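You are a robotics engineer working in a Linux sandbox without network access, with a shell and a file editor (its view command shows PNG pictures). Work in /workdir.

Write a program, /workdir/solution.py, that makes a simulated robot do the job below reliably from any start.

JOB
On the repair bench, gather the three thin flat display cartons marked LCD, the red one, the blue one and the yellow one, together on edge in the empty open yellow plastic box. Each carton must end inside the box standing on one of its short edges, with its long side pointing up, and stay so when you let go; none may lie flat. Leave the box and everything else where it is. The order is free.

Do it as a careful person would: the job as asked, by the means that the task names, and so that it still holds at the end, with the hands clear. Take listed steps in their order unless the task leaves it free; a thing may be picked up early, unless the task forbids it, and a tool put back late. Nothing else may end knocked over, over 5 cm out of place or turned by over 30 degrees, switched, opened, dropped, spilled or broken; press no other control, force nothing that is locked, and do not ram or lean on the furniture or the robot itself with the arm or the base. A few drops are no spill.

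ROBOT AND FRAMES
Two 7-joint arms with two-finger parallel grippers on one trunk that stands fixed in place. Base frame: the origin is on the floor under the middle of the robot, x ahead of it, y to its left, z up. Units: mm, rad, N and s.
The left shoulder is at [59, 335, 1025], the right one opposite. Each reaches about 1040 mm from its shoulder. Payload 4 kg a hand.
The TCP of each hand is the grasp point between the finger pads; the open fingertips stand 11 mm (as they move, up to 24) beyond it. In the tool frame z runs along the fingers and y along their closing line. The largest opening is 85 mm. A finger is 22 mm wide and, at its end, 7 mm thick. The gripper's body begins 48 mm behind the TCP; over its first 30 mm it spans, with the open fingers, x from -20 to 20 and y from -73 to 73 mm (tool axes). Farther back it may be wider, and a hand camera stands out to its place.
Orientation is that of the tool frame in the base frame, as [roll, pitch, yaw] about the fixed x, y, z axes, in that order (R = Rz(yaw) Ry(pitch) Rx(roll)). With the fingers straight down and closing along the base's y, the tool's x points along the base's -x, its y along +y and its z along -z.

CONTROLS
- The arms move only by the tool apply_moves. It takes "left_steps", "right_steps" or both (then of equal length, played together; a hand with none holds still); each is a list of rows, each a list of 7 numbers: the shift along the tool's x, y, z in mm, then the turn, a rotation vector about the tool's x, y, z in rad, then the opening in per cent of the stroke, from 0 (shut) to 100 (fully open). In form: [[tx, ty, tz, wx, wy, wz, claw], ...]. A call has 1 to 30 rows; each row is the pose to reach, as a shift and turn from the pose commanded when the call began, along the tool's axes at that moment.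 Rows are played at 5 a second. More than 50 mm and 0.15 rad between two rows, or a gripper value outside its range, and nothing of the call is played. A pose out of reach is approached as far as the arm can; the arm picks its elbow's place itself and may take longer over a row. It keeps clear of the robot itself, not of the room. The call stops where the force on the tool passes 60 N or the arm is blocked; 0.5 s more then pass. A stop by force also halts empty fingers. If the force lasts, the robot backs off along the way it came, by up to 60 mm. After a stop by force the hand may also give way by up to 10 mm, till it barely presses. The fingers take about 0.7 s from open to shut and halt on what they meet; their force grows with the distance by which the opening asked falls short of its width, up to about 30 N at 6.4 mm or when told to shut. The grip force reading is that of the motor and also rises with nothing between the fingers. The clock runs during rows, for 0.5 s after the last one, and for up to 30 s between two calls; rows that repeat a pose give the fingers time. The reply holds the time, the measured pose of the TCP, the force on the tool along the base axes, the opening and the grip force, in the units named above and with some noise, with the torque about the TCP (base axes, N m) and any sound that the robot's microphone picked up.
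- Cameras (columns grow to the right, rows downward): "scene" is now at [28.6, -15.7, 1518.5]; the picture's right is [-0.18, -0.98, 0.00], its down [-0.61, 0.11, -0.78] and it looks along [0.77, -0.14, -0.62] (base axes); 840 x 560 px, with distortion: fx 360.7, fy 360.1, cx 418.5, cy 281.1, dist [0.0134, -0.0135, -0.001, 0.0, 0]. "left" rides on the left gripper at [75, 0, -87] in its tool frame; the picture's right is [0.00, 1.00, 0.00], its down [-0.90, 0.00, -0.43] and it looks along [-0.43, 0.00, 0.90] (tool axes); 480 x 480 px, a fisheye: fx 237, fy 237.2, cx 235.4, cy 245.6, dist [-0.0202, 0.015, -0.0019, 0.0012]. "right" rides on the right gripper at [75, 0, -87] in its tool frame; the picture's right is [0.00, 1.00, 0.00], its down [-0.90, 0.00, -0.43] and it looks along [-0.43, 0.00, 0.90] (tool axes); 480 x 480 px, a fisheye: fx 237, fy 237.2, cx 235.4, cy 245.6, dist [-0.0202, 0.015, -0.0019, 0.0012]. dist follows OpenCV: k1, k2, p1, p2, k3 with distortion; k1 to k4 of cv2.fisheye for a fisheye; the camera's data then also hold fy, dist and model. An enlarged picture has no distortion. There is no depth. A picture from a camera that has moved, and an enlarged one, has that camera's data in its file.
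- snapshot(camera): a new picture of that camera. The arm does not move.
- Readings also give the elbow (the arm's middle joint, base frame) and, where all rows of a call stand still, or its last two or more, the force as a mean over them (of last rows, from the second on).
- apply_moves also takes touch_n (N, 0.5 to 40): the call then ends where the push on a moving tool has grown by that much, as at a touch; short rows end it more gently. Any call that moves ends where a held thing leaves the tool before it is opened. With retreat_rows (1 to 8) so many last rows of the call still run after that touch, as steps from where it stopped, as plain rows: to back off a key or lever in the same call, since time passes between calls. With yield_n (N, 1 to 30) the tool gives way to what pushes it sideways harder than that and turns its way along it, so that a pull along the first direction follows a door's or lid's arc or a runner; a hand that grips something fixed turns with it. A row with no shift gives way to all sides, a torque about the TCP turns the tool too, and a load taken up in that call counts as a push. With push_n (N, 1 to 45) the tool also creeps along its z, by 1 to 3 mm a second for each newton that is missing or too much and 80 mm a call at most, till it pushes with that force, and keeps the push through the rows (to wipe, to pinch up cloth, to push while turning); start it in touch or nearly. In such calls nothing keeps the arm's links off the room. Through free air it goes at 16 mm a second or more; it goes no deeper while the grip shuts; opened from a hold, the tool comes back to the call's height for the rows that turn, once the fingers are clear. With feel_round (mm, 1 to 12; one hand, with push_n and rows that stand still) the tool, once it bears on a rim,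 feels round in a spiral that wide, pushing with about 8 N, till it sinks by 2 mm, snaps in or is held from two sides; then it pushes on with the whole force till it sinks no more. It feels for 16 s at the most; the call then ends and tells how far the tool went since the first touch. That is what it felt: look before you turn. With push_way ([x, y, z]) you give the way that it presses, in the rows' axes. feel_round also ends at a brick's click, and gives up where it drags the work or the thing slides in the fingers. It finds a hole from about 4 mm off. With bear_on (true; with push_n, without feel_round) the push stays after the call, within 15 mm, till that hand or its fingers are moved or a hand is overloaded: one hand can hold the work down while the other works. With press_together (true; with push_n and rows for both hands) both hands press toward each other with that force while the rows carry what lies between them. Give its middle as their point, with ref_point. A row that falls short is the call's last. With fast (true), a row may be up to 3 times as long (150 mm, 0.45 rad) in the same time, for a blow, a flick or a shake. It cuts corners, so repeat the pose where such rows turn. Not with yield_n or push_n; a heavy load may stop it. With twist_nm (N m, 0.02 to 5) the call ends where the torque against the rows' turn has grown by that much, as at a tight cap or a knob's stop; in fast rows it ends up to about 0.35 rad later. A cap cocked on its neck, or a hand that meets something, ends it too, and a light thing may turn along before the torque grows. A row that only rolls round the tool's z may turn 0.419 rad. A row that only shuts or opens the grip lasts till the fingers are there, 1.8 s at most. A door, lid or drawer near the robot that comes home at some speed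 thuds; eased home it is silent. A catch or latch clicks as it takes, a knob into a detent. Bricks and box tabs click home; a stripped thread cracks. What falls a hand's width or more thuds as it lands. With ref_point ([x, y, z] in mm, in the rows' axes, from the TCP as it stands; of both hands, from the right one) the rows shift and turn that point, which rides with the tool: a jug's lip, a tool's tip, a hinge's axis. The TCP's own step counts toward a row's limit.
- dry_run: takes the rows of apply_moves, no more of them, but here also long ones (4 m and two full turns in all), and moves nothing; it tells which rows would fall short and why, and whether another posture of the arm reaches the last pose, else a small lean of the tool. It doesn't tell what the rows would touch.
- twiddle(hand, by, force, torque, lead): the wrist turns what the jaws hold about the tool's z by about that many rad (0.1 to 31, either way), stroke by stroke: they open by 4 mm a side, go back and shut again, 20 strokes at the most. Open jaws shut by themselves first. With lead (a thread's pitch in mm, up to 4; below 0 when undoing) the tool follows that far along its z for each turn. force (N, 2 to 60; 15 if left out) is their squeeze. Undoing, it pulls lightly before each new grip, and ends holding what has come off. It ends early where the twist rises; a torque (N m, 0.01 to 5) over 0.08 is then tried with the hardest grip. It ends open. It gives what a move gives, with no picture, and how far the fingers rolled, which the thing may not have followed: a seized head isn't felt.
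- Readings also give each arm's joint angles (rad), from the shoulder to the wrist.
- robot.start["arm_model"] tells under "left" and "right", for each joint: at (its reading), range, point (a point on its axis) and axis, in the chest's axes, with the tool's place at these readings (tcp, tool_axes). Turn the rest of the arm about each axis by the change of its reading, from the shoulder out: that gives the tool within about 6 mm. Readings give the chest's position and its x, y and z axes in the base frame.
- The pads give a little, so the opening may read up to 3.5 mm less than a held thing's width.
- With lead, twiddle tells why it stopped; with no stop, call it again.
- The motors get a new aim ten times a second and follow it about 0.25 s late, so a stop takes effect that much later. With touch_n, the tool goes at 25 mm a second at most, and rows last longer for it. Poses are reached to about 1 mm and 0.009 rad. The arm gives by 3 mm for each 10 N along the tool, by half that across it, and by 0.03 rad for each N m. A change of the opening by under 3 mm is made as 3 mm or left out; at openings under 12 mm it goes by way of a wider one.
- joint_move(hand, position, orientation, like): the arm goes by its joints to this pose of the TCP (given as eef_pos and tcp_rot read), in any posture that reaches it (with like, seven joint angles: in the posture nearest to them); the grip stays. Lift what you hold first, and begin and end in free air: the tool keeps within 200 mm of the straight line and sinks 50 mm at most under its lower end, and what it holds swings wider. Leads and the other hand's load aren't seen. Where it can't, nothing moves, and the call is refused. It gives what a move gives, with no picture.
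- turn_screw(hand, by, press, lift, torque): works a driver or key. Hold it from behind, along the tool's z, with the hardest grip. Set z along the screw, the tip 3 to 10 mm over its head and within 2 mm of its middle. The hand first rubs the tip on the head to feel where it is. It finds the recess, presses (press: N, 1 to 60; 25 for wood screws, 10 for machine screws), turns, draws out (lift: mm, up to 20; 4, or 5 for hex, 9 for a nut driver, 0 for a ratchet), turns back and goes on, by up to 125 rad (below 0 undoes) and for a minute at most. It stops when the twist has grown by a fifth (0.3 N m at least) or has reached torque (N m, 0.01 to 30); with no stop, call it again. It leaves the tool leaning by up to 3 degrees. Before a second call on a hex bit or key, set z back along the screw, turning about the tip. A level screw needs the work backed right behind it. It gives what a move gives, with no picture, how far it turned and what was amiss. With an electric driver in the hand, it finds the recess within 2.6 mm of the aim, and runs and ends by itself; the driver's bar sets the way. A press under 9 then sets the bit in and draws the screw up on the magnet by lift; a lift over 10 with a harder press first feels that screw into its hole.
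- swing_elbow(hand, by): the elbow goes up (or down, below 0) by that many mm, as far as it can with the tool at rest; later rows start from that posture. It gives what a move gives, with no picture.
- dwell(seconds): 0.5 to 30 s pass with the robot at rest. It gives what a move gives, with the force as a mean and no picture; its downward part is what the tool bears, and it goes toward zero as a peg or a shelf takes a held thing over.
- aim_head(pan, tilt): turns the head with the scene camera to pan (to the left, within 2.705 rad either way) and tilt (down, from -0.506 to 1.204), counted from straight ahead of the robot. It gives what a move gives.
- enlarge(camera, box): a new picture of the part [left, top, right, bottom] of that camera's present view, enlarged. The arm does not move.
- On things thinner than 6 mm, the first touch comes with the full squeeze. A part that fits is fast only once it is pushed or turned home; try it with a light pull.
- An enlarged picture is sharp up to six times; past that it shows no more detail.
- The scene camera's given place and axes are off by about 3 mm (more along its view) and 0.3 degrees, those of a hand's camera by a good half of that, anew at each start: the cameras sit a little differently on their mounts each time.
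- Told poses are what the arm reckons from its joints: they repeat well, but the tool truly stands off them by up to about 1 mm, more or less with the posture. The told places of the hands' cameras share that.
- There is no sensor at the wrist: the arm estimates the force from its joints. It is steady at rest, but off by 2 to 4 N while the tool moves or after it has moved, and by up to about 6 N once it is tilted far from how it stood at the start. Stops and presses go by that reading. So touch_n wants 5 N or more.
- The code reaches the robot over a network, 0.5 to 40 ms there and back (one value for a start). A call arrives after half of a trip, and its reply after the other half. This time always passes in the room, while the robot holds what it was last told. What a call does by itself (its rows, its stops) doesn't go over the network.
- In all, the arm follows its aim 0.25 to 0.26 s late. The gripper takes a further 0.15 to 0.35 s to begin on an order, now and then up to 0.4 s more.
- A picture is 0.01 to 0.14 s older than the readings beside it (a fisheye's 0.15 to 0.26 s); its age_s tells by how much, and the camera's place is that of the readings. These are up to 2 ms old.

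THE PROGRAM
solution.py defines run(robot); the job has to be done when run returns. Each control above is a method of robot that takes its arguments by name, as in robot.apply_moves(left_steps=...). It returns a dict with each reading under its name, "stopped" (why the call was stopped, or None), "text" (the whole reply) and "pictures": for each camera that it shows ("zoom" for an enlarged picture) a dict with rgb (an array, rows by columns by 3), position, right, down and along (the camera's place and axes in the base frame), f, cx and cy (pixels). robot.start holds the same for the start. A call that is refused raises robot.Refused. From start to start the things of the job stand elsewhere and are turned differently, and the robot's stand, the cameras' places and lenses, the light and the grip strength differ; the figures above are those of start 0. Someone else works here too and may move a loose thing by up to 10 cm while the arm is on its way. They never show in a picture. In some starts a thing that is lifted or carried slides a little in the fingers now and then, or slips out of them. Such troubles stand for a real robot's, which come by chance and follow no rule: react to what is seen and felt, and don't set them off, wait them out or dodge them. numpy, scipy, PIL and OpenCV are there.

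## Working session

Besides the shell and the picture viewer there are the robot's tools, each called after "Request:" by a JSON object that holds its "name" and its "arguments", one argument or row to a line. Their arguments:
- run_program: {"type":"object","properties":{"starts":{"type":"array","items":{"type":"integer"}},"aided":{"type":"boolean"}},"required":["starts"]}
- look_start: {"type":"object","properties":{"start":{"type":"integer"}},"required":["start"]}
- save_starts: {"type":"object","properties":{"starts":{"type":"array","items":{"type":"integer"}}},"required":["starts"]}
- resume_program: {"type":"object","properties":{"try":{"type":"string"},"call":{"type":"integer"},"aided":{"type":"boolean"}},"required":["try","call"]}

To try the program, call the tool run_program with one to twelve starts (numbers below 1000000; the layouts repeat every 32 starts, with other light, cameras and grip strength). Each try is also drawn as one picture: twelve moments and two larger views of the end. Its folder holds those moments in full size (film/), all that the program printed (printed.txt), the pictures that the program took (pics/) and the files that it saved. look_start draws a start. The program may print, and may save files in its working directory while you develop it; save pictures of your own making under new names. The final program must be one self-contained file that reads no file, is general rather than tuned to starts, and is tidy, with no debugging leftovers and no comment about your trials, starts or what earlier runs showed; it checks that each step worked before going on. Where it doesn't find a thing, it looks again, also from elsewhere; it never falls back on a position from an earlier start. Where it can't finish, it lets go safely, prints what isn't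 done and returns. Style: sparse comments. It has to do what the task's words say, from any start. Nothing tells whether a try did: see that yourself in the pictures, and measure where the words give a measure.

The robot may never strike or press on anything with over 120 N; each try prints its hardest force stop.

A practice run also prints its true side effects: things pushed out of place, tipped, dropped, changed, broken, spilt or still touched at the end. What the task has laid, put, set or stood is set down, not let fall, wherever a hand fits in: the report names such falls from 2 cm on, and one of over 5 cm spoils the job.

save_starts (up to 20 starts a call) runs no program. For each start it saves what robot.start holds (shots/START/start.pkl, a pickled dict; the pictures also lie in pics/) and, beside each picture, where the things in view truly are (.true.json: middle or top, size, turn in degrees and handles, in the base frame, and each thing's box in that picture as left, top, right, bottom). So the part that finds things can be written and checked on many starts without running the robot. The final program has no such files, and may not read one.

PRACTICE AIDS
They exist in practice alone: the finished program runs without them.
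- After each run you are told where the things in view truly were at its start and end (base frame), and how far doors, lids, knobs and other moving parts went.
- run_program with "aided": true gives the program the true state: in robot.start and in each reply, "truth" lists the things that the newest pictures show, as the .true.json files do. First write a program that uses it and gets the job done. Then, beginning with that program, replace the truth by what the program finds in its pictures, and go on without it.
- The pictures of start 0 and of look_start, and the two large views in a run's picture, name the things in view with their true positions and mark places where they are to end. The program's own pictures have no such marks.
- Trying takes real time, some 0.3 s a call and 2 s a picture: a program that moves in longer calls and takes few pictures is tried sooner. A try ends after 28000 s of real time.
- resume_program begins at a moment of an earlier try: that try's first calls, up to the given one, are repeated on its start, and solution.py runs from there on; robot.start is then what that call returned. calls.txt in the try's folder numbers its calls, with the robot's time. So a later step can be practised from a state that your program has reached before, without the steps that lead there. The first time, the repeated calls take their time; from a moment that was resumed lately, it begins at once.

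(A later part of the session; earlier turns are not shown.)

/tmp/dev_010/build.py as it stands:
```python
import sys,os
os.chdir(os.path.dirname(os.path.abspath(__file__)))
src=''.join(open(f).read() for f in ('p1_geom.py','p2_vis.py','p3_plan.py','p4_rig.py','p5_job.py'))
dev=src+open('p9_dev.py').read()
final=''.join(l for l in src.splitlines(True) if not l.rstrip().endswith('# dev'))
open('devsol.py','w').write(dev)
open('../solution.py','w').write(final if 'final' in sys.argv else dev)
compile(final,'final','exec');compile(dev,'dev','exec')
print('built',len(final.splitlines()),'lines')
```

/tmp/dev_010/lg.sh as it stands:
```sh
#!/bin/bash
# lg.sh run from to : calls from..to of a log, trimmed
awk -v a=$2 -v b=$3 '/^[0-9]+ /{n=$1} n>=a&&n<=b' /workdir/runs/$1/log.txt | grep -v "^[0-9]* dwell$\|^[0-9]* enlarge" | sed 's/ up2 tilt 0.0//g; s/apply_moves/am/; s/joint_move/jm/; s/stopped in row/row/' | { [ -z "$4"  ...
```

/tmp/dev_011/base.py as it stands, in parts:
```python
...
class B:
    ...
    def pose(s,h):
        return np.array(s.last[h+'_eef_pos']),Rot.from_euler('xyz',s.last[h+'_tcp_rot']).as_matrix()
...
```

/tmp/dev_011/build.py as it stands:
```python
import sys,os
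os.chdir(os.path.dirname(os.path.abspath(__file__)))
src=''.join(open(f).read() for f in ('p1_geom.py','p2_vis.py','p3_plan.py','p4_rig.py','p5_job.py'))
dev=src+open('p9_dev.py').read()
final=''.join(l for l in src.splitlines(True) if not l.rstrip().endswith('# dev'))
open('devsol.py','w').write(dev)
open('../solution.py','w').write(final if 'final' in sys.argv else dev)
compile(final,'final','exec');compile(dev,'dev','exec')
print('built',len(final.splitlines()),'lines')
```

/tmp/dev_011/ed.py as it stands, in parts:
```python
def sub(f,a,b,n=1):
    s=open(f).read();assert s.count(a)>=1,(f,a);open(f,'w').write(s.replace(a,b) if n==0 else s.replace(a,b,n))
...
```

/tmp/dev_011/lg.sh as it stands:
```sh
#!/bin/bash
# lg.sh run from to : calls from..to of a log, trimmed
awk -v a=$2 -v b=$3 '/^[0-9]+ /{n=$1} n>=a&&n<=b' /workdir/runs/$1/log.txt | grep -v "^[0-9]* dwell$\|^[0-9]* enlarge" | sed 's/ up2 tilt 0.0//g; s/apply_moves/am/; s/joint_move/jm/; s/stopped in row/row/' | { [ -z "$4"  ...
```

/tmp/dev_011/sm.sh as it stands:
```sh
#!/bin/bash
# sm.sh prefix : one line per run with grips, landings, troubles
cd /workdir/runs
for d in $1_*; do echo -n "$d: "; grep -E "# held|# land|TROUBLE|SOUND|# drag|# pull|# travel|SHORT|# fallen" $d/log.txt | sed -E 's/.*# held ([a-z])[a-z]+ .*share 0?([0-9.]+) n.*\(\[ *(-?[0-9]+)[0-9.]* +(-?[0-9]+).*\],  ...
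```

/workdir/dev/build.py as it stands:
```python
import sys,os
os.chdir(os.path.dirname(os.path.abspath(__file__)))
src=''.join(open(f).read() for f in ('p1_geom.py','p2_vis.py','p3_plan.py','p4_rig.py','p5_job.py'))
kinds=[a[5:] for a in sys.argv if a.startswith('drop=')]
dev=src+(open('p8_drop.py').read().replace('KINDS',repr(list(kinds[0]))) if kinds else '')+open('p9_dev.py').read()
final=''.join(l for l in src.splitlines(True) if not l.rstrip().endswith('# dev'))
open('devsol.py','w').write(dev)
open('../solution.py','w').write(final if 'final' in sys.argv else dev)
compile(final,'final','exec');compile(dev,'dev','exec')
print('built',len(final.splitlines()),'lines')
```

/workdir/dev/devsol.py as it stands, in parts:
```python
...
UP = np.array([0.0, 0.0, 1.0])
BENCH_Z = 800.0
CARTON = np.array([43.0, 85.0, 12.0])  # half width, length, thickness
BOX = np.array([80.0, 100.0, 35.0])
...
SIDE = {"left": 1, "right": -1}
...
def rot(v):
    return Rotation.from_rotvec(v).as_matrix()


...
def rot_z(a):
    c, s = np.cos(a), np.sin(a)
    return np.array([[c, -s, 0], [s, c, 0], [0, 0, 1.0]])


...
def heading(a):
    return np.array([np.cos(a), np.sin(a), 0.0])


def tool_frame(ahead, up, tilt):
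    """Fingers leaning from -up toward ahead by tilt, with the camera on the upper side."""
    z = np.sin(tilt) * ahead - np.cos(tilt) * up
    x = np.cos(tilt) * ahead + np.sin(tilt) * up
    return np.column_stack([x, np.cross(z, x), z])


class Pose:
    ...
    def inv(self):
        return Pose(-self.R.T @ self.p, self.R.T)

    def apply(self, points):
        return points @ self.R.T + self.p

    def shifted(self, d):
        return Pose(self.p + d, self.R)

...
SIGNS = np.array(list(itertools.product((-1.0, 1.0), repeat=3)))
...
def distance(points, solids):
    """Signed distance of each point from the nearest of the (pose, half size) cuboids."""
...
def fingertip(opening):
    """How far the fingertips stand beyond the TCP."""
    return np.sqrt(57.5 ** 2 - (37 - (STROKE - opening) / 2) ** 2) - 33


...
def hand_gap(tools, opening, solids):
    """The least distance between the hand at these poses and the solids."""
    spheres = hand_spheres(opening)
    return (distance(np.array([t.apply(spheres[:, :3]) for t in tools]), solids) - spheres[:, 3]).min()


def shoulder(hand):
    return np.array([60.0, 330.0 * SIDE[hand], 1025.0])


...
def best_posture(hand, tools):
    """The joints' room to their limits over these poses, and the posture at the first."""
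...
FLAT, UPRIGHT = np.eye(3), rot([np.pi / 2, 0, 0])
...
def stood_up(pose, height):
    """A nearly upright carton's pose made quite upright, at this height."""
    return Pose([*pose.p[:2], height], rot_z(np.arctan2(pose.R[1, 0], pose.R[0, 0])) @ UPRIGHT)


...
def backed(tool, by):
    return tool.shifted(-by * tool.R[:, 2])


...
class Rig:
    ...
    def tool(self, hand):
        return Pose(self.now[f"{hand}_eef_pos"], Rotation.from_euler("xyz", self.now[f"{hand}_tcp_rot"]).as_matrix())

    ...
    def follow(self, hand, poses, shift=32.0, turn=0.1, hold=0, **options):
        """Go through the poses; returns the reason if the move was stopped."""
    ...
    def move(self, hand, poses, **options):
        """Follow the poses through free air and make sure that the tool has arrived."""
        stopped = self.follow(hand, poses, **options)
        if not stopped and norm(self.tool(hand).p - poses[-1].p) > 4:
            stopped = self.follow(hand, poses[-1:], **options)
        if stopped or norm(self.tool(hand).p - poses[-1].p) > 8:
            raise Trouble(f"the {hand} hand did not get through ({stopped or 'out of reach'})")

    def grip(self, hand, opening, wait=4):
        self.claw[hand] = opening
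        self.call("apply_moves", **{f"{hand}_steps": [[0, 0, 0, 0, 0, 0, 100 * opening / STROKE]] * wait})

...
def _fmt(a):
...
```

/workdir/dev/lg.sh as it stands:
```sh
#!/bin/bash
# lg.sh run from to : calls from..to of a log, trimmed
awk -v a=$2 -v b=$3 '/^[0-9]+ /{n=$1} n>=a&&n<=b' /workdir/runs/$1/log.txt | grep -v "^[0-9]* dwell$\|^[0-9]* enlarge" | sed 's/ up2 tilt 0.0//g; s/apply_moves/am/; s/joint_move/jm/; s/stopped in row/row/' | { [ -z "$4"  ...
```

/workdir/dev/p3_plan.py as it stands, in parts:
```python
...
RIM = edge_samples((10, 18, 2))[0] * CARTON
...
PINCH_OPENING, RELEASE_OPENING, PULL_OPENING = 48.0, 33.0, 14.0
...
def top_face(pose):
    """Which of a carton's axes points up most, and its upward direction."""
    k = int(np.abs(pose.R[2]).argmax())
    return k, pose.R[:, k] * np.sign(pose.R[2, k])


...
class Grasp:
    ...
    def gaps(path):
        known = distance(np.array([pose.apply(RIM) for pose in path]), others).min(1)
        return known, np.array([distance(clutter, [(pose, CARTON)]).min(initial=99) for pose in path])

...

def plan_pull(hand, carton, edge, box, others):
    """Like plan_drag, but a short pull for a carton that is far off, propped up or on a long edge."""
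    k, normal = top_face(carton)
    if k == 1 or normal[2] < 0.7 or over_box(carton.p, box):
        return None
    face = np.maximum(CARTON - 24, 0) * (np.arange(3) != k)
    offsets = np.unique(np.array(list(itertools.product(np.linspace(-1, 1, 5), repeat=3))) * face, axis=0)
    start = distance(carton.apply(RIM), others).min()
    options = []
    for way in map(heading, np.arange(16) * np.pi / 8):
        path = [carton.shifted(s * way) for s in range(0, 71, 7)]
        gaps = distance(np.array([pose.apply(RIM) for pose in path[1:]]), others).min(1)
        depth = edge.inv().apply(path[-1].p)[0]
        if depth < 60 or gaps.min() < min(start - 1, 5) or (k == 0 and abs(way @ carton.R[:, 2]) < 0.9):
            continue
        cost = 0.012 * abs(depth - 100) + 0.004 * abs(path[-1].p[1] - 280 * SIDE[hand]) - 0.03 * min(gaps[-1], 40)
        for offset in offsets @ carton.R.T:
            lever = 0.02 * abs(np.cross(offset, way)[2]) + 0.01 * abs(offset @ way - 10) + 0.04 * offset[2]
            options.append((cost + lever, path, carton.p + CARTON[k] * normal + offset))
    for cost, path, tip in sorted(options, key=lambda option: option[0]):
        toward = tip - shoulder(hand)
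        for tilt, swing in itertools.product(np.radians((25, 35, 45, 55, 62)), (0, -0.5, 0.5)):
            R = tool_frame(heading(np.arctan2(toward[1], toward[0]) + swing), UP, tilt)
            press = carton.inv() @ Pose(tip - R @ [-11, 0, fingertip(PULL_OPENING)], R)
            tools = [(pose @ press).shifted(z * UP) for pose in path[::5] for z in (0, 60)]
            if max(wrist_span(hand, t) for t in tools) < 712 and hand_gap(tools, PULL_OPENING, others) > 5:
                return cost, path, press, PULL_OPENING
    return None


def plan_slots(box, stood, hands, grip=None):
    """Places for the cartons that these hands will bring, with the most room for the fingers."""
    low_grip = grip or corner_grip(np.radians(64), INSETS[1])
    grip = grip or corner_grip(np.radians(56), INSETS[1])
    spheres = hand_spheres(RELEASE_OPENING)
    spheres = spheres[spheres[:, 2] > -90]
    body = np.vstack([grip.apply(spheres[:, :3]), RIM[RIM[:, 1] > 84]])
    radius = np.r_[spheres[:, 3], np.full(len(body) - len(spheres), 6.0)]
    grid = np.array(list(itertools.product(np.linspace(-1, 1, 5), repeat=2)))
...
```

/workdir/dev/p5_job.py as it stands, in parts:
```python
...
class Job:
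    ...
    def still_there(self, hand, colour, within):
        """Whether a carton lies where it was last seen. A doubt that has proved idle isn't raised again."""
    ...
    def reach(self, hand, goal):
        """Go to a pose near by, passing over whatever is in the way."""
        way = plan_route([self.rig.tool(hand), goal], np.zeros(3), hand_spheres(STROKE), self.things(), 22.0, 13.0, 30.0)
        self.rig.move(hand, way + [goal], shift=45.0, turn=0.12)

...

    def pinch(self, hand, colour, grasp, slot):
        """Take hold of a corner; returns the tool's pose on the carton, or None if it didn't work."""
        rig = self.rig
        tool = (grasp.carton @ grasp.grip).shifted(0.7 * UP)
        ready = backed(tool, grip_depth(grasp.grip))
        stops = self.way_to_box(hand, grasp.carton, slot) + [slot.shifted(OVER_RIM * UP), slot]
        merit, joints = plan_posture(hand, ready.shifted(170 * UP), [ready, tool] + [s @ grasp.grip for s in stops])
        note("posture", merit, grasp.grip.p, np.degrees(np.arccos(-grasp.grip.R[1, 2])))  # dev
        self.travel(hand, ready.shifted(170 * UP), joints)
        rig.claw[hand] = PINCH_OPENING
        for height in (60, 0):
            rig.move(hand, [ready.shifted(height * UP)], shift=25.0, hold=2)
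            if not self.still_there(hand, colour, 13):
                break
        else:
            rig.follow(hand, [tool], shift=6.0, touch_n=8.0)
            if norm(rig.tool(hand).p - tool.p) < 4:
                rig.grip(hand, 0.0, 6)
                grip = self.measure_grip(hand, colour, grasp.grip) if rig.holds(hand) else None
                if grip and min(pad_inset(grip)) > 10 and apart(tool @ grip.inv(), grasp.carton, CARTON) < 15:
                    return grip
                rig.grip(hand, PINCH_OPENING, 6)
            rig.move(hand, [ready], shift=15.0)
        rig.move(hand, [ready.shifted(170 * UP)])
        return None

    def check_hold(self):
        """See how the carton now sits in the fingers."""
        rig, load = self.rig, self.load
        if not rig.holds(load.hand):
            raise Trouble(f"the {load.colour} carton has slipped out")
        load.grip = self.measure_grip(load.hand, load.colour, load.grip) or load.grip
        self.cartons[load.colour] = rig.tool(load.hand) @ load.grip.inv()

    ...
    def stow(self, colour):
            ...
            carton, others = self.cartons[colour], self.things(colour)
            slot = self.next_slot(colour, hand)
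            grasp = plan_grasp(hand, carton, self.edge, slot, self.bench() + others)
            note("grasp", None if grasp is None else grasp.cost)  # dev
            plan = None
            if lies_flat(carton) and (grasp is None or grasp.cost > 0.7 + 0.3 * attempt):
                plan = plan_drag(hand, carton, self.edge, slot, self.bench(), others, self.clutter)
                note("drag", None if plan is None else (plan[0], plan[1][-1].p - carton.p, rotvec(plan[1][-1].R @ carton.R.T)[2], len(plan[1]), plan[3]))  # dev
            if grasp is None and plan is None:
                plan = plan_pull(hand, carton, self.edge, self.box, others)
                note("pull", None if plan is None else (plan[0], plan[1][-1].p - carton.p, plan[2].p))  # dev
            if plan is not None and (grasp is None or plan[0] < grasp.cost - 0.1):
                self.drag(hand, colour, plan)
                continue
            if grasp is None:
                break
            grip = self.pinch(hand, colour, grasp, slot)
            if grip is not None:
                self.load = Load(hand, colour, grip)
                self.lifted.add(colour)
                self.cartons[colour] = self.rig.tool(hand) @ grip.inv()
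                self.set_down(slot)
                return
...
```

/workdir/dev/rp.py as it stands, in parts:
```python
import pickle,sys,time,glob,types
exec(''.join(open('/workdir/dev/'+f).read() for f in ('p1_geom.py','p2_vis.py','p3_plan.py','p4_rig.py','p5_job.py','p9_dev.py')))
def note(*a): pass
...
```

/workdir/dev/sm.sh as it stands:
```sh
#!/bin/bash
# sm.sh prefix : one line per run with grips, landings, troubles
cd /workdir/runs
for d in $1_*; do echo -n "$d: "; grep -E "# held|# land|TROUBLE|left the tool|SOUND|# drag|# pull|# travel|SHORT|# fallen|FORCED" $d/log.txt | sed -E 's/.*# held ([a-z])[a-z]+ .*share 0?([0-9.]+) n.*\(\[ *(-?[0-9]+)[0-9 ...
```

```bash
cd /workdir/dev; ./sm.sh 014; ./lg.sh 014_start33 55 135 | cut -c1-190
```

```text
014_start2: D r.91[-26,51,56] r.91[-26,54,56] r.93[-27,55,56] r.88[-27,54,56] L-0.72 D b.75[-28,58,55] b.89[-29,58,56] b.89[-29,58,56] b.98[-29,58,56] L6.70 D y.82[-27,55,64] y.99[-27,58,64] y.98[-26,58,64] y.97[-28,58,64] L-0.99 

014_start32: D D r.98[-26,60,56] r.87[-28,61,56] r.92[-27,62,56] r.87[-26,61,56] L-2.76 D b.85[-26,53,56] b.95[-28,54,56] b.92[-28,53,56] b.98[-27,52,56] L-1.09 D y.91[-26,61,64] y.99[-26,63,64] y.98[-27,63,64] y.96[-27,63,64] L-2.97 

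014_start33: D r.96[-28,58,56] OUT[733.4 166.3 950.2] TROUBLE the red carton has slipped out Fr(up2,26,.86) Fr(up2,26,.92) P fallen red None TROUBLE the red carton is no longer where it was Fr(up2,26,.83) D b.89[-32,51,72] b.95[-34,51,71] b.96[-33,51,72] b.92[-32,50,72] L-1.05 Fr(up2,25,.86) D D y.93[-26,59,64] y.94[-26,61,66] y.97[-28,62,66] L-2.13 Fr(up2,25,.80) Fr(up2,25,.92) P fallen red None TROUBLE the red carton is no longer where it was Fr(up2,25,.78) Fr(up2,25,.96) P fallen red None TROUBLE the red carton is no longer where it was Fr(up2,25,.80) Fr(up2,25,.96) P fallen red None TROUBLE the red carton is no longer where it was Fr(up2,25,.79) 

014_start35: D D r.84[-29,59,71] r.96[-29,59,72] r.97[-29,59,72] r.91[-28,58,72] L-2.73 D b.77[-24,57,56] b.84[-25,56,55] b.93[-26,56,55] b.92[-24,55,55] L-1.66 D y.86[-26,58,55] y.98[-27,56,56] y.94[-27,56,56] y.97[-27,56,56] L-2.41 

014_start36: D D r.94[-32,69,72] r.90[-29,82,72] L-0.24 r.98[-26,52,60] OUT[ 835.1  100.2 1034.3] TROUBLE the red carton has slipped out Fr(up1,0,.96) Fr(up1,0,.98) r.92[-25,52,71] r.94[-26,52,72] r.89[-25,51,71] r.92[-24,52,71] L0.13 D D b.96[-27,59,64] b.93[-28,66,67] b.96[-29,66,67] b.94[-29,65,68] L-1.35 D D y.92[-26,57,55] y.98[-26,56,56] y.99[-25,56,56] y.99[-26,62,58] L-0.19 

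014_start37: D r.98[-24,56,63] r.95[-25,55,63] r.92[-26,57,63] r.93[-25,55,63] L0.46 D b.93[-26,57,56] b.98[-26,55,56] b.99[-25,55,56] b.90[-25,60,57] L1.61 D y.87[-28,56,63] y.93[-37,83,67] L-0.05 y1.00[-25,52,59] y.98[-25,53,59] y.97[-24,52,59] L0.82 

014_start38: D r.96[-26,59,63] r.92[-27,59,63] r.85[-27,60,63] r.86[-27,60,63] L-3.21 D OUT[ 743.  -258.5  869.9] D OUT[ 743.6 -338.3  865.2] b.87[-27,56,72] b.74[-27,57,72] b.70[-27,57,71] b.70[-27,57,71] L-0.67 D y.92[-27,54,64] y.97[-26,54,63] y.92[-27,55,63] y1.00[-28,55,63] L-1.90 

014_start39: D r.94[-26,58,63] r.95[-27,67,67] r.89[-27,66,67] r.92[-27,65,67] L3.25 D b.95[-29,58,72] b.94[-30,59,72] b.81[-30,59,72] b.84[-30,65,74] L0.78 D D y.89[-28,64,64] y.99[-27,69,66] y1.00[-27,76,67] y.99[-27,76,67] L-1.06 

014_start41: D r.93[-26,61,56] r.90[-27,62,59] r.90[-26,62,59] r.95[-26,61,59] L-0.94 D b.95[-27,55,56] b.99[-28,58,58] b.98[-27,58,58] b.99[-26,57,58] L0.60 D y.89[-26,62,56] y.96[-26,60,56] y.95[-26,61,56] y.94[-26,60,56] L-0.75 

014_start42: D r.86[-26,60,56] r.84[-26,58,56] r.87[-26,58,56] r.85[-26,57,55] L-0.64 D OUT[ 741.2 -263.8  872. ] b.78[-31,61,72] b.88[-29,59,71] b.89[-30,59,71] b.92[-31,59,72] L-2.30 D D y.98[-29,65,64] y.99[-28,64,63] y.95[-28,64,63] y.95[-27,63,63] L-1.40 

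014_start43: D r.95[-27,55,55] r.99[-24,65,59] r.97[-23,64,59] r.97[-24,64,59] L-0.58 D b.98[-26,63,55] b.95[-26,61,57] b.98[-26,62,57] b.98[-25,60,56] L-0.20 D D y.86[-27,53,72] y.95[-25,60,73] y.94[-25,64,73] y.93[-26,63,73] L-0.61 

014_start44: D OUT[693.7  76.  873.8] D OUT[692.1 199.3 876.5] D OUT[692.2 118.5 873.2] r.86[-29,55,71] r.92[-27,57,76] r.91[-26,56,76] r.96[-27,56,76] L-2.40 D b.87[-28,56,55] b1.00[-28,57,58] b.98[-29,61,59] b.92[-29,61,58] L-1.46 D y.82[-29,58,72] y.94[-29,59,71] y.95[-29,58,71] y.97[-30,58,71] L-2.88 

   # fallen red [[809.  155.4 844.9] yaw -10.1 up2 tilt 26.5 share 0.92 n 197 spread 3.3 fwd 0.5]
   # refit left yellow [[839.8 346.3 812. ] yaw 57.1 share 0.92 n 77 spread 1.7 fwd 1.0]
   # refit left blue [[ 799.8 -276.4  812. ] yaw 38.6 share 0.99 n 83 spread 2.9 fwd -2.7]
   # box ['left'] [[763.7   7.1 835. ] yaw 82.0 share 0.85 n 52 spread 1.4 fwd -4.8]
   # edge 649.72
   # grasp None
   # pull (-0.52, [-49.5  49.5   0. ], [-19.1  18.5  36. ])
59 am l7 t108 p[795.9 190.  928.3] op14.0
60 am l4 t110 p[795.8 191.5 898.8] op14.0
   # still red [[807.2 155.  844.9] yaw -10.0 up2 tilt 26.5 share 0.97 n 56 spread 3.0 fwd 2.9] 2.00
62 am l13 touch_n=5.0 t112 p[795.3 191.7 877. ] op14.0 STOP row 11 (left hand): touch
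      T C[808, 153, 848] y-9 t26
   # still red [[808.7 155.8 844.9] yaw -8.8 up2 tilt 26.5 share 0.91 n 52 spread 3.1 fwd 2.4] 2.60
65 am l11 push_n=10.0 t116 p[746.3 240.2 856.3] op14.0
      T C[807, 154, 848] y-8 t26 B[762, 6, 804] y82
66 am l4 t118 p[746.3 240.4 926.6] op14.0
67 jm l t119 p[ 686.8  210.5 1016.1] op14.0
   # fallen red None
   # TROUBLE the red carton is no longer where it was
73 am l6 t122 p[ 658.1  215.5 1103.9] op14.0
74 jm l t127 p[ 556.2  356.2 1056.9] op14.0
75 jm l t131 p[ 519.6  540.3 1090.3] op14.0
   # box ['scene'] [[763.  10. 835.] yaw 83.1 share 0.73 n 45 spread 1.3 fwd -1.4]
   # fallen red [[811.7 151.1 842.7] yaw -8.5 up2 tilt 26.1 share 0.83 n 174 spread 4.1 fwd 1.8]
   # survey edge [649.6   0.  800. ] yaw -0.1 box [763.2  10.3 835. ] yaw 81.9 | red [811.7 151.1 842.7] yaw -8.5 up2 tilt 26.1 | yellow [841.5 345.6 812. ] yaw 56.2 | blue [ 795.3 -276.8  8
81 jm (cpu 8.2) r t145 p[ 562.6 -402.8  999.6] op85.0
82 jm r t149 p[ 708.4 -278.9  996.5] op85.0
   # refit right blue [[ 799.4 -279.4  812. ] yaw 38.8 share 0.95 n 80 spread 0.6 fwd -0.5]
   # refit right red [[808.7 158.9 842.7] yaw -8.4 up2 tilt 26.1 share 0.20 n 17 spread 5.6 fwd 0.1]
   # refit right yellow [[839.4 335.4 812. ] yaw 57.2 share 0.69 n 31 spread 6.5 fwd 0.3]
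   # box ['right'] [[763.    8.5 835. ] yaw 82.1 share 0.77 n 50 spread 2.7 fwd -4.7]
   # edge 648.14
   # grasp None
   # drag (1.98, [-126.2  -75.1    0. ], 0.48, 22, 52.00)
85 am (cpu 1.7) r7 t154 p[ 815.7 -284.1  907. ] op52.1
86 am r4 t156 p[ 815.7 -283.2  877. ] op52.5
   # still blue [[ 798.3 -279.7  812. ] yaw 38.8 share 0.88 n 42 spread 3.1 fwd 0.1] 1.18
88 am r13 touch_n=5.0 t159 p[ 816.3 -283.5  847. ] op52.5 STOP row 13 (right hand): touch
   # still blue [[ 798.9 -279.6  812. ] yaw 38.6 share 0.89 n 34 spread 3.1 fwd 0.0] 0.78
91 am r22 push_n=10.0 t165 p[ 693.4 -350.9  846.3] op53.2
      T C[679, -347, 812] y58 t0
92 am r4 t166 p[ 690.5 -350.8  906.4] op52.5
      T C[676, -346, 812] y58 t0
93 jm r t168 p[ 634.1 -353.5  997. ] op52.5
   # refit right blue [[ 675.9 -349.3  812. ] yaw 58.3 share 1.00 n 68 spread 0.5 fwd 0.3]
   # box ['right'] [[762.3   3.8 835. ] yaw 82.0 share 0.96 n 23 spread 60.0 fwd -0.0]
   # edge 648.13
   # grasp 0.60
   # posture 0.29 [-26.8  51.5   0. ] 72.00
96 jm r t174 p[ 722.7 -476.   996.6] op52.5
97 jm r t178 p[ 571.3 -385.1  982.4] op52.5
99 am r7 t181 p[ 570.8 -383.6  872.9] op47.9
   # still blue [[ 677.7 -345.6  812. ] yaw 57.9 share 0.83 n 57 spread 4.4 fwd -0.0] 4.73
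101 am r5 t182 p[ 571.4 -384.5  812.8] op47.9
   # still blue [[ 677.8 -345.4  812. ] yaw 57.0 share 0.98 n 82 spread 4.8 fwd -0.0] 6.43
103 am r11 touch_n=8.0 t185 p[ 618.2 -345.   812.4] op47.9
104 am r6 t188 p[ 618.  -345.1  812.3] op23.4
   # held blue [[ 678.8 -345.   812.3] yaw 57.6 share 0.89 n 194 spread 3.2 fwd -1.1] ([-32.7  51.3  -0. ], 72.63)
108 am r21 t193 p[ 717.6 -261.5  917.2] op23.4
      T C[767, -277, 891] y26 t46
109 am r20 t197 p[ 763.4 -131.3  950.2] op23.4
      T C[793, -135, 901] y-7 t90
   # held blue [[ 797.9 -135.6  899.2] yaw -7.0 up1 tilt 0.3 share 0.95 n 121 spread 3.5 fwd 0.0] ([-34.5  51.2  -0. ], 71.98)
113 am r5 t199 p[ 763.5 -131.9 1041.2] op23.4
      T C[793, -136, 991] y-7 t90
   # held blue [[ 797.5 -136.1  990.2] yaw -7.0 up1 tilt 0.4 share 0.96 n 146 spread 3.3 fwd 0.0] ([-33.9  51.2  -0. ], 72.00)
      T C[793, -135, 991] y-7 t90
   # box ['scene', 'left', 'right'] [[761.4   5.3 835. ] yaw 81.8 share 0.81 n 83 spread 3.1 fwd -0.1]
120 am r5 t202 p[ 761.8  -40.4 1040.2] op23.4
      T C[792, -44, 990] y-7 t91
   # held blue [[794.  -44.1 989.4] yaw -7.1 up1 tilt 0.3 share 0.92 n 135 spread 3.3 fwd 0.0] ([-32.5  50.7  -0. ], 72.08)
   # box ['scene', 'left', 'right'] [[763.5   5.3 835. ] yaw 84.4 share 0.86 n 55 spread 5.0 fwd 0.1]
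127 am r2 t203 p[ 763.5  -41.6 1027.1] op23.4
      T C[793, -45, 977] y-7 t90
128 am r16 touch_n=7.0 t207 p[763.1 -40.7 952. ] op23.4
      T C[793, -45, 902] y-7 t90
129 am r15 touch_n=5.0 t210 p[763.2 -40.8 938.7] op23.4 STOP row 14 (right hand): touch
      T C[807, 155, 848] y-8 t26 C[793, -45, 889] y-7 t90
   # land -1.05
130 am r7 t212 p[762.9 -40.5 938.7] op32.9
      T C[793, -44, 889] y-7 t90
131 am r9 t215 p[700.2 -33.7 959.5] op32.9
132 am r3 t216 p[ 654.4  -27.2 1019.2] op32.9
133 am r6 t218 p[ 588.7  -19.8 1061.8] op32.9
134 jm r t223 p[ 717.3 -280.  1086.8] op32.9
135 jm r t226 p[ 651.8 -423.1 1025. ] op32.9
```

View /workdir/runs/014_start33/film.png

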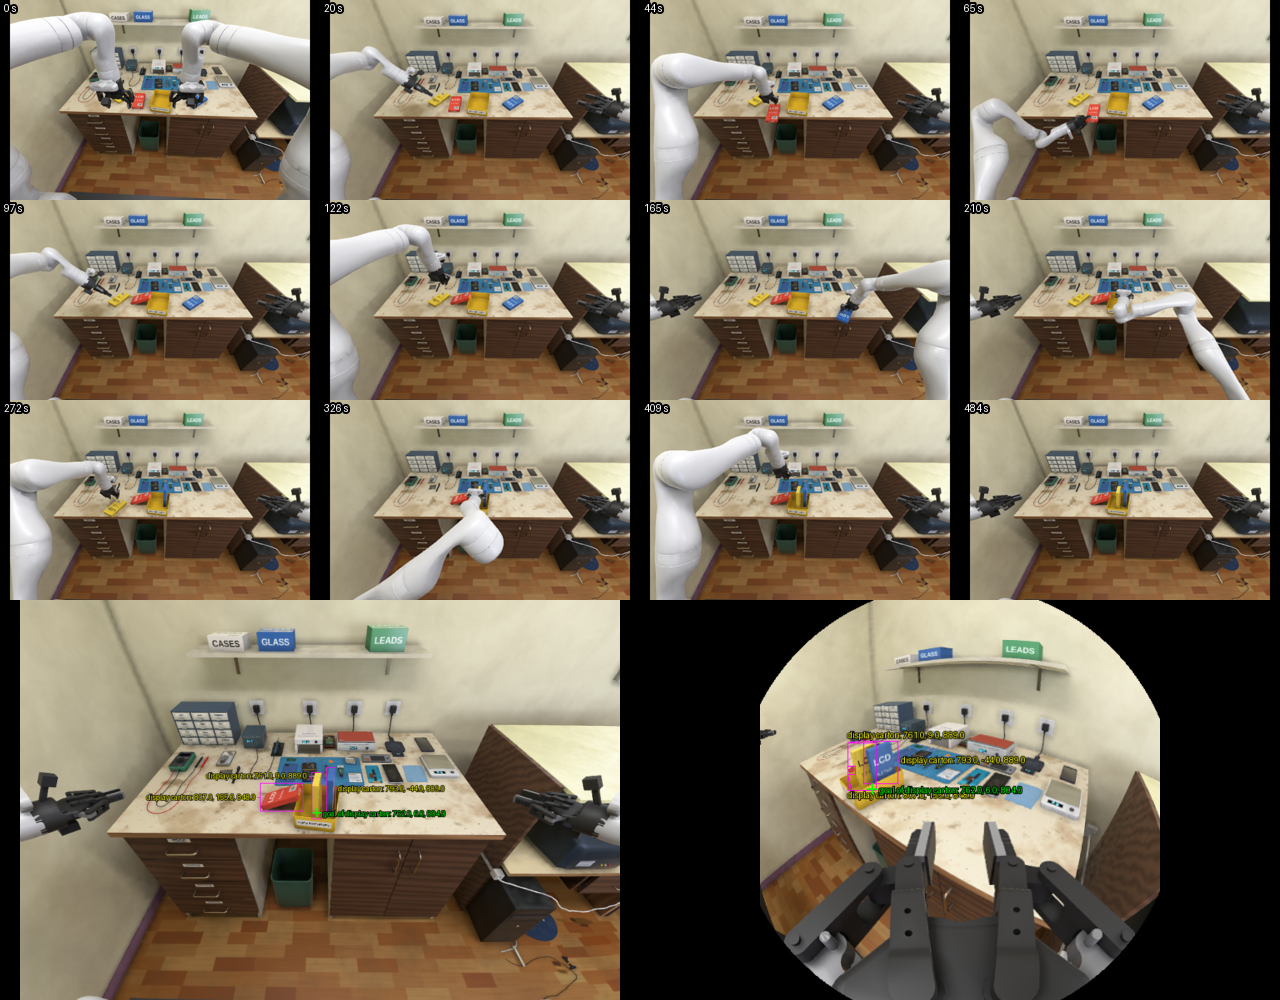

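```bash
cd /workdir/runs; for d in 0{08,09,10,11,13,14}_*; do [ -f $d/log.txt ] || continue; grep -q FORCED $d/log.txt && continue; awk -v d=$d '/^[0-9]+ apply_moves/{last=$0} /^ +T /{t=$0} /TROUBLE.*slipped out/{match(last,/p\[[^]]*\]/); print d, substr(last,RSTART,RLENGTH), t}' $d/log.txt | cut -c1-150; done; ls | wc -l; ls | cut -c1-3 | uniq -c | tr '\n' ' '; cd ../dev; ./lg.sh 014_start33 28 45 | cut -c1-170
```

```text
013_start20 p[ 806.   135.8 1053.7]       T C[822, 137, 885] y4 t90
013_start34 p[771.8 240.7 913.8]       T C[821, 153, 812] y24 t0
013_start8 p[ 759.6 -372.8  908.9]       T C[821, -484, 812] y33 t0
013_start9 p[ 815.6  102.2 1062. ]       T C[825, 100, 885] y-4 t90
014_start33 p[733.4 166.3 950.2]       T C[807, 152, 849] y-10 t26 B[762, 7, 804] y82
014_start36 p[ 835.1  100.2 1034.3]       T C[861, 108, 885] y14 t90
85
      1 003       1 004      12 005       1 006       1 007       1 008       8 009      12 010      12 011      12 012      12 013      12 014 28 jm l t55 p[584.2 281.8 982.5] op46.5
30 am l7 t58 p[584.3 281.5 873. ] op49.3
   # still red [[678.3 200.7 812. ] yaw -89.7 share 0.62 n 42 spread 4.4 fwd -0.0] 1.82
32 am l5 t59 p[585.  281.6 812.9] op49.3
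   # still red [[679.3 200.2 812. ] yaw -89.3 share 0.93 n 78 spread 4.8 fwd -0.0] 2.79
34 am l11 touch_n=8.0 t62 p[620.5 228.5 812.1] op49.3
35 am l6 t65 p[621.4 228.6 812.1] op23.4
      T C[679, 199, 812] y-90 t0
   # held red [[679.7 199.9 812. ] yaw -90.0 up2 tilt 0.2 share 0.96 n 201 spread 3.0 fwd -0.2] ([-28.7  58.3   0. ], 56.05)
39 am l22 t70 p[711.6 184.2 923.4] op23.4
      T C[768, 182, 891] y-47 t48
40 am l21 t72 p[733.4 166.3 950.2] op0.0 STOP row 10 (left hand): the held thing left the tool
      T C[807, 152, 849] y-10 t26 B[762, 7, 804] y82
   # TROUBLE the red carton has slipped out
41 am l9 t75 p[ 668.8  182.5 1061.5] op0.0
42 jm l t78 p[ 606.7  408.8 1037.4] op0.0
43 jm l t82 p[ 519.5  540.1 1090.1] op0.0
   # box ['scene'] [[760.4  11.2 835. ] yaw 83.0 share 0.73 n 45 spread 1.3 fwd -1.4]
```

```bash
cd /workdir/dev; cat > /tmp/e.py <<'E'
exec(open('ed.py').read())
f='p3_plan.py'
sub(f,'''def plan_slots(''','''def plan_shove(hand, carton, edge, others):
    """For a propped carton: the tool's way from behind its raised side, and its pose once slid off; or None."""
    k, normal = top_face(carton)
    points = carton.apply(RIM)
    props = [solid for solid in others if distance(points[points[:, 2] > BENCH_Z + 22], [solid]).min() < 9]
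    if k != 2 or normal[2] > 0.995 or not props:
        return None
    way = heading(np.arctan2(normal[1], normal[0]))
    flat = Pose([*carton.p[:2], BENCH_Z + CARTON[2]], rot(np.arccos(normal[2]) * np.cross(way, UP)) @ carton.R)
    length = 0
    while distance(flat.shifted(length * way).apply(RIM), props).min() < 3:
        length += 5
    if length > 120 or edge.inv().apply(flat.p + length * way)[0] < 40:
        return None
    back = carton.p - way * normal[2] * (CARTON[:2] / (np.abs(way @ flat.R)[:2] + 1e-6)).min()
    back[2] = max(pose.p[2] + np.abs(pose.R[2]) @ half for pose, half in props) + 8
    for tilt, swing, behind in itertools.product(np.radians((25, 35, 45, 55)), (0, -0.5, 0.5, -1, 1), range(6, 50, 5)):
        start = tip_down(hand, back - behind * way, tilt, swing)
        tools = [start.shifted(s * way + z * UP) for s in np.linspace(0, length + 25, 4) for z in (0, 30, 60)]
        if (hand_gap(tools[:3], PULL_OPENING, [(carton, CARTON)]) > 5 and hand_gap(tools, PULL_OPENING, others) > 4
                and best_posture(hand, tools[::3])[0] > 0.15):
            return start, tools[-3], flat.shifted(length * way)
    return None


def plan_slots(''')
sub(f,'''def plan_pull(''','''def tip_down(hand, point, tilt, swing):
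    """The tool with its nearly shut fingertips at a point, leaning away from the shoulder."""
    toward = point - shoulder(hand)
    R = tool_frame(heading(np.arctan2(toward[1], toward[0]) + swing), UP, tilt)
    return Pose(point - R @ [-11, 0, fingertip(PULL_OPENING)], R)


def plan_pull(''')
sub(f,'''        toward = tip - shoulder(hand)
        for tilt, swing in itertools.product(np.radians((25, 35, 45, 55, 62)), (0, -0.5, 0.5)):
            R = tool_frame(heading(np.arctan2(toward[1], toward[0]) + swing), UP, tilt)
            press = carton.inv() @ Pose(tip - R @ [-11, 0, fingertip(PULL_OPENING)], R)
''','''        for tilt, swing in itertools.product(np.radians((25, 35, 45, 55, 62)), (0, -0.5, 0.5)):
            press = carton.inv() @ tip_down(hand, tip, tilt, swing)
''')
sub(f,'''        if depth < 60 or gaps.min() < min(start - 1, 5) or (k == 0 and abs(way @ carton.R[:, 2]) < 0.9):
            continue
''','''        useless = abs(way @ carton.R[:, 2]) < 0.9 if k == 0 else way @ normal > 0.2  # the fingers skid down a slope
        if useless or depth < 60 or gaps.min() < min(start - 1, 5):
            continue
''')
f='p5_job.py'
sub(f,'''    def pinch(self''','''    def shove(self, hand, colour, plan):
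        """Reach behind a propped carton's raised side and slide it off what it rests on."""
        rig = self.rig
        start, end, flat = plan
        rig.claw[hand] = PULL_OPENING
        self.reach(hand, start.shifted(60 * UP))
        if self.still_there(hand, colour, 9) and not rig.follow(hand, [start], shift=5.0, touch_n=6.0):
            if not rig.follow(hand, [end], shift=5.0, touch_n=8.0):
                self.cartons[colour] = flat
        rig.move(hand, [rig.tool(hand).shifted(70 * UP)], shift=20.0)

    def pinch(self''')
sub(f,'''            if grasp is None and plan is None:
                plan = plan_pull(''','''            if grasp is None and plan is None:
                shove = plan_shove(hand, carton, self.edge, others)
                note("shove", shove)  # dev
                if shove is not None:
                    self.shove(hand, colour, shove)
                    continue
                plan = plan_pull(''')
sub('sm.sh','# pull|','# pull|# shove .\\[|')
E
python3 /tmp/e.py; cat > /tmp/t.py <<'E'
exec(open('/workdir/dev/rp.py').read())
edge=Pose([650,0,800],FLAT);box=Pose([762,7,835],rot_z(np.radians(-8)))
yellow=Pose([839.8,346.3,812],rot_z(np.radians(57.1+90)))
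red=Pose([809,155.4,846],rot_z(np.radians(-10))@rot([-np.radians(26.5),0,0]))
print(red.apply(SIGNS*CARTON).round(0), distance(red.apply(RIM),[(box,BOX)]).min())
stood=[(Pose([793,-44,889],rot_z(np.radians(-7))@UPRIGHT),CARTON),(Pose([761,9,889],rot_z(np.radians(-7))@UPRIGHT),CARTON)]
for oth in ([(yellow,CARTON),(box,BOX)],stood+[(box,BOX)]):
    t=time.time();p=plan_shove('left',red,edge,oth);print(p and (p[0].p,p[0].R[:,2].round(2).tolist(),p[1].p,_fmt(p[2])),time.time()-t)
    p=plan_pull('left',red,edge,box,oth);print(p and (p[0],p[1][-1].p-red.p))
E
python3 /tmp/t.py
```

```text
[[753.  83. 873.]
 [754.  93. 895.]
 [779. 233. 797.]
 [781. 243. 819.]
 [837.  68. 873.]
 [839.  78. 895.]
 [864. 218. 797.]
 [865. 228. 819.]] -5.7363544870867145
(array([790.9,  55. , 904.8]), [0.4, -0.15, -0.91], array([802.2, 119. , 904.8]), '[815.9 194.8 812. ] yaw -10.0 up2 tilt 0.0') 0.0020203590393066406
(np.float64(0.4929120435683946), array([-64.7,  26.8,   0. ]))
(array([791.9,  60.1, 904.8]), [0.28, -0.32, -0.91], array([803.2, 124.1, 904.8]), '[815.9 194.8 812. ] yaw -10.0 up2 tilt 0.0') 0.004378318786621094
(np.float64(0.4929120435683946), array([-64.7,  26.8,   0. ]))
```

```bash
cd /workdir; cat dev/p8_drop.py; python3 dev/build.py
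```

```text
# ---------------------------------------------------------------- dev only: forced drops to practise recovery
_carry = Job.carry
_DROP = {}


def _dropping_carry(self, stops, over, stride=1):
    rig = self.rig
    if not _DROP:
        rng = np.random.default_rng(int(abs(sum(rig.robot.start["left_eef_pos"]) * 1000)))
        _DROP.update(rng=rng, n=0, at=int(rng.integers(3)), kind=rng.choice(KINDS), used=False)
    first = stride == 1
    _DROP["n"] += first
    if _DROP["used"] or _DROP["n"] - 1 != _DROP["at"] or first != (_DROP["kind"] == "A"):
        return _carry(self, stops, over, stride)
    _DROP["used"] = True
    follow = rig.follow

    def cut(hand, poses, **options):
        rig.follow = follow
        part = {"A": _DROP["rng"].uniform(0.55, 1), "B": _DROP["rng"].uniform(0.2, 0.8), "C": 1.0}[_DROP["kind"]]
        k = max(2, int(part * len(poses)))
        note("FORCED", _DROP["kind"], _DROP["at"], part)
        print("forced drop", _DROP["kind"], _DROP["at"], "%.2f" % part)
        follow(hand, poses[:k], **options)
        rig.claw[hand] = 30.0
        follow(hand, [rig.tool(hand).shifted([0, -8 * SIDE[hand], 0])], shift=2.0)
        rig.claw[hand] = 0.0
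        follow(hand, [rig.tool(hand)], hold=4)
        return "forced"

    rig.follow = cut
    return _carry(self, stops, over, stride)


Job.carry = _dropping_carry
built 1545 lines
```

Request:
{"name": "run_program", "arguments": {
  "starts": [33],
  "aided": true
}}

```text
start 33: the program ran to its end; ended at 298 s after 202 calls; force stops 0; side effects: none; picture: runs/015_start33/film.png
truly, at the start (base frame, mm): display carton middle [780.0, 200.0, 812.0], turned -90.0 degrees; dead cell box top [762.0, 8.0, 804.0], turned -98.0 degrees; display carton middle [799.0, -277.0, 812.0], turned 39.0 degrees; display carton middle [839.0, 344.0, 812.0], turned 57.0 degrees; used-battery box middle [762.0, 8.0, 835.0], turned -98.0 degrees
truly, at the end (base frame, mm): display carton middle [778.0, 6.0, 889.0], turned -7.0 degrees; dead cell box top [762.0, 8.0, 804.0], turned -98.0 degrees; display carton middle [721.0, -30.0, 889.0], turned -7.0 degrees; display carton middle [729.0, 60.0, 889.0], turned -7.0 degrees
truly, parts that move: tool drawer slides from 0 (shut) to 340 (open) mm: 0 at the start, 0 to 0 on the way, 0 at the end; tare key slides from 0 (shut) to 2 (open) mm: -0 at the start, -0 to -0 on the way, -0 at the end; right cupboard door turns from 0 (shut) to 100 (open) degrees: 0 at the start, 0 to 0 on the way, 0 at the end; left cupboard door turns from 0 (shut) to 100 (open) degrees: 0 at the start, 0 to 0 on the way, 0 at the end
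All three cartons stand in the box.
calls 202 real 346 s
```

```bash
cd /workdir; cat > dev/p8_drop.py <<'E'


# ---------------------------------------------------------------- dev only: a carton left leaning on the box, to practise recovery
_carry = Job.carry
_DROP = {}
_KINDS = KINDS


def _dropping_carry(self, stops, over, stride=1):
    rig = self.rig
    if not _DROP:
        rng = np.random.default_rng(int(abs(sum(rig.robot.start["left_eef_pos"]) * 1000)))
        _DROP.update(rng=rng, n=0, at=int(rng.choice([0, 0, 1, 2])), used=False)
    first = stride == 1
    _DROP["n"] += first
    _carry(self, stops, over, stride)
    if _DROP["used"] or _DROP["n"] - 1 != _DROP["at"] or not first:
        return
    _DROP["used"] = True
    rng, load = _DROP["rng"], self.load
    hand, side = load.hand, SIDE[load.hand]
    away, yaw = rng.uniform(25, 95), rng.uniform(-0.35, 0.35)
    print("forced lean", _DROP["at"], "%.0f %.2f" % (away, yaw))
    note("FORCED", _DROP["at"], away, yaw)
    up = stood_up(self.cartons[load.colour], BENCH_Z + 85 + 7)
    up = Pose(up.p + [rng.uniform(-25, 10), side * away, 0], rot_z(yaw) @ up.R)
    turn = rot(side * 0.33 * up.R[:, 0])
    foot = up.p - 85 * UP
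    lean = Pose(foot + turn @ (85 * UP), turn @ up.R)
    rig.follow(hand, [up.shifted(30 * UP) @ load.grip, lean.shifted(25 * UP) @ load.grip, lean @ load.grip], shift=15.0, turn=0.06)
    rig.grip(hand, 60.0, 6)
    rig.follow(hand, [backed(rig.tool(hand), 75)], shift=20.0)
    rig.grip(hand, 0.0, 6)
    rig.follow(hand, [rig.tool(hand)], hold=4)
    self.check_hold()


Job.carry = _dropping_carry
E
python3 dev/build.py drop=A
```

```text
built 1545 lines
```

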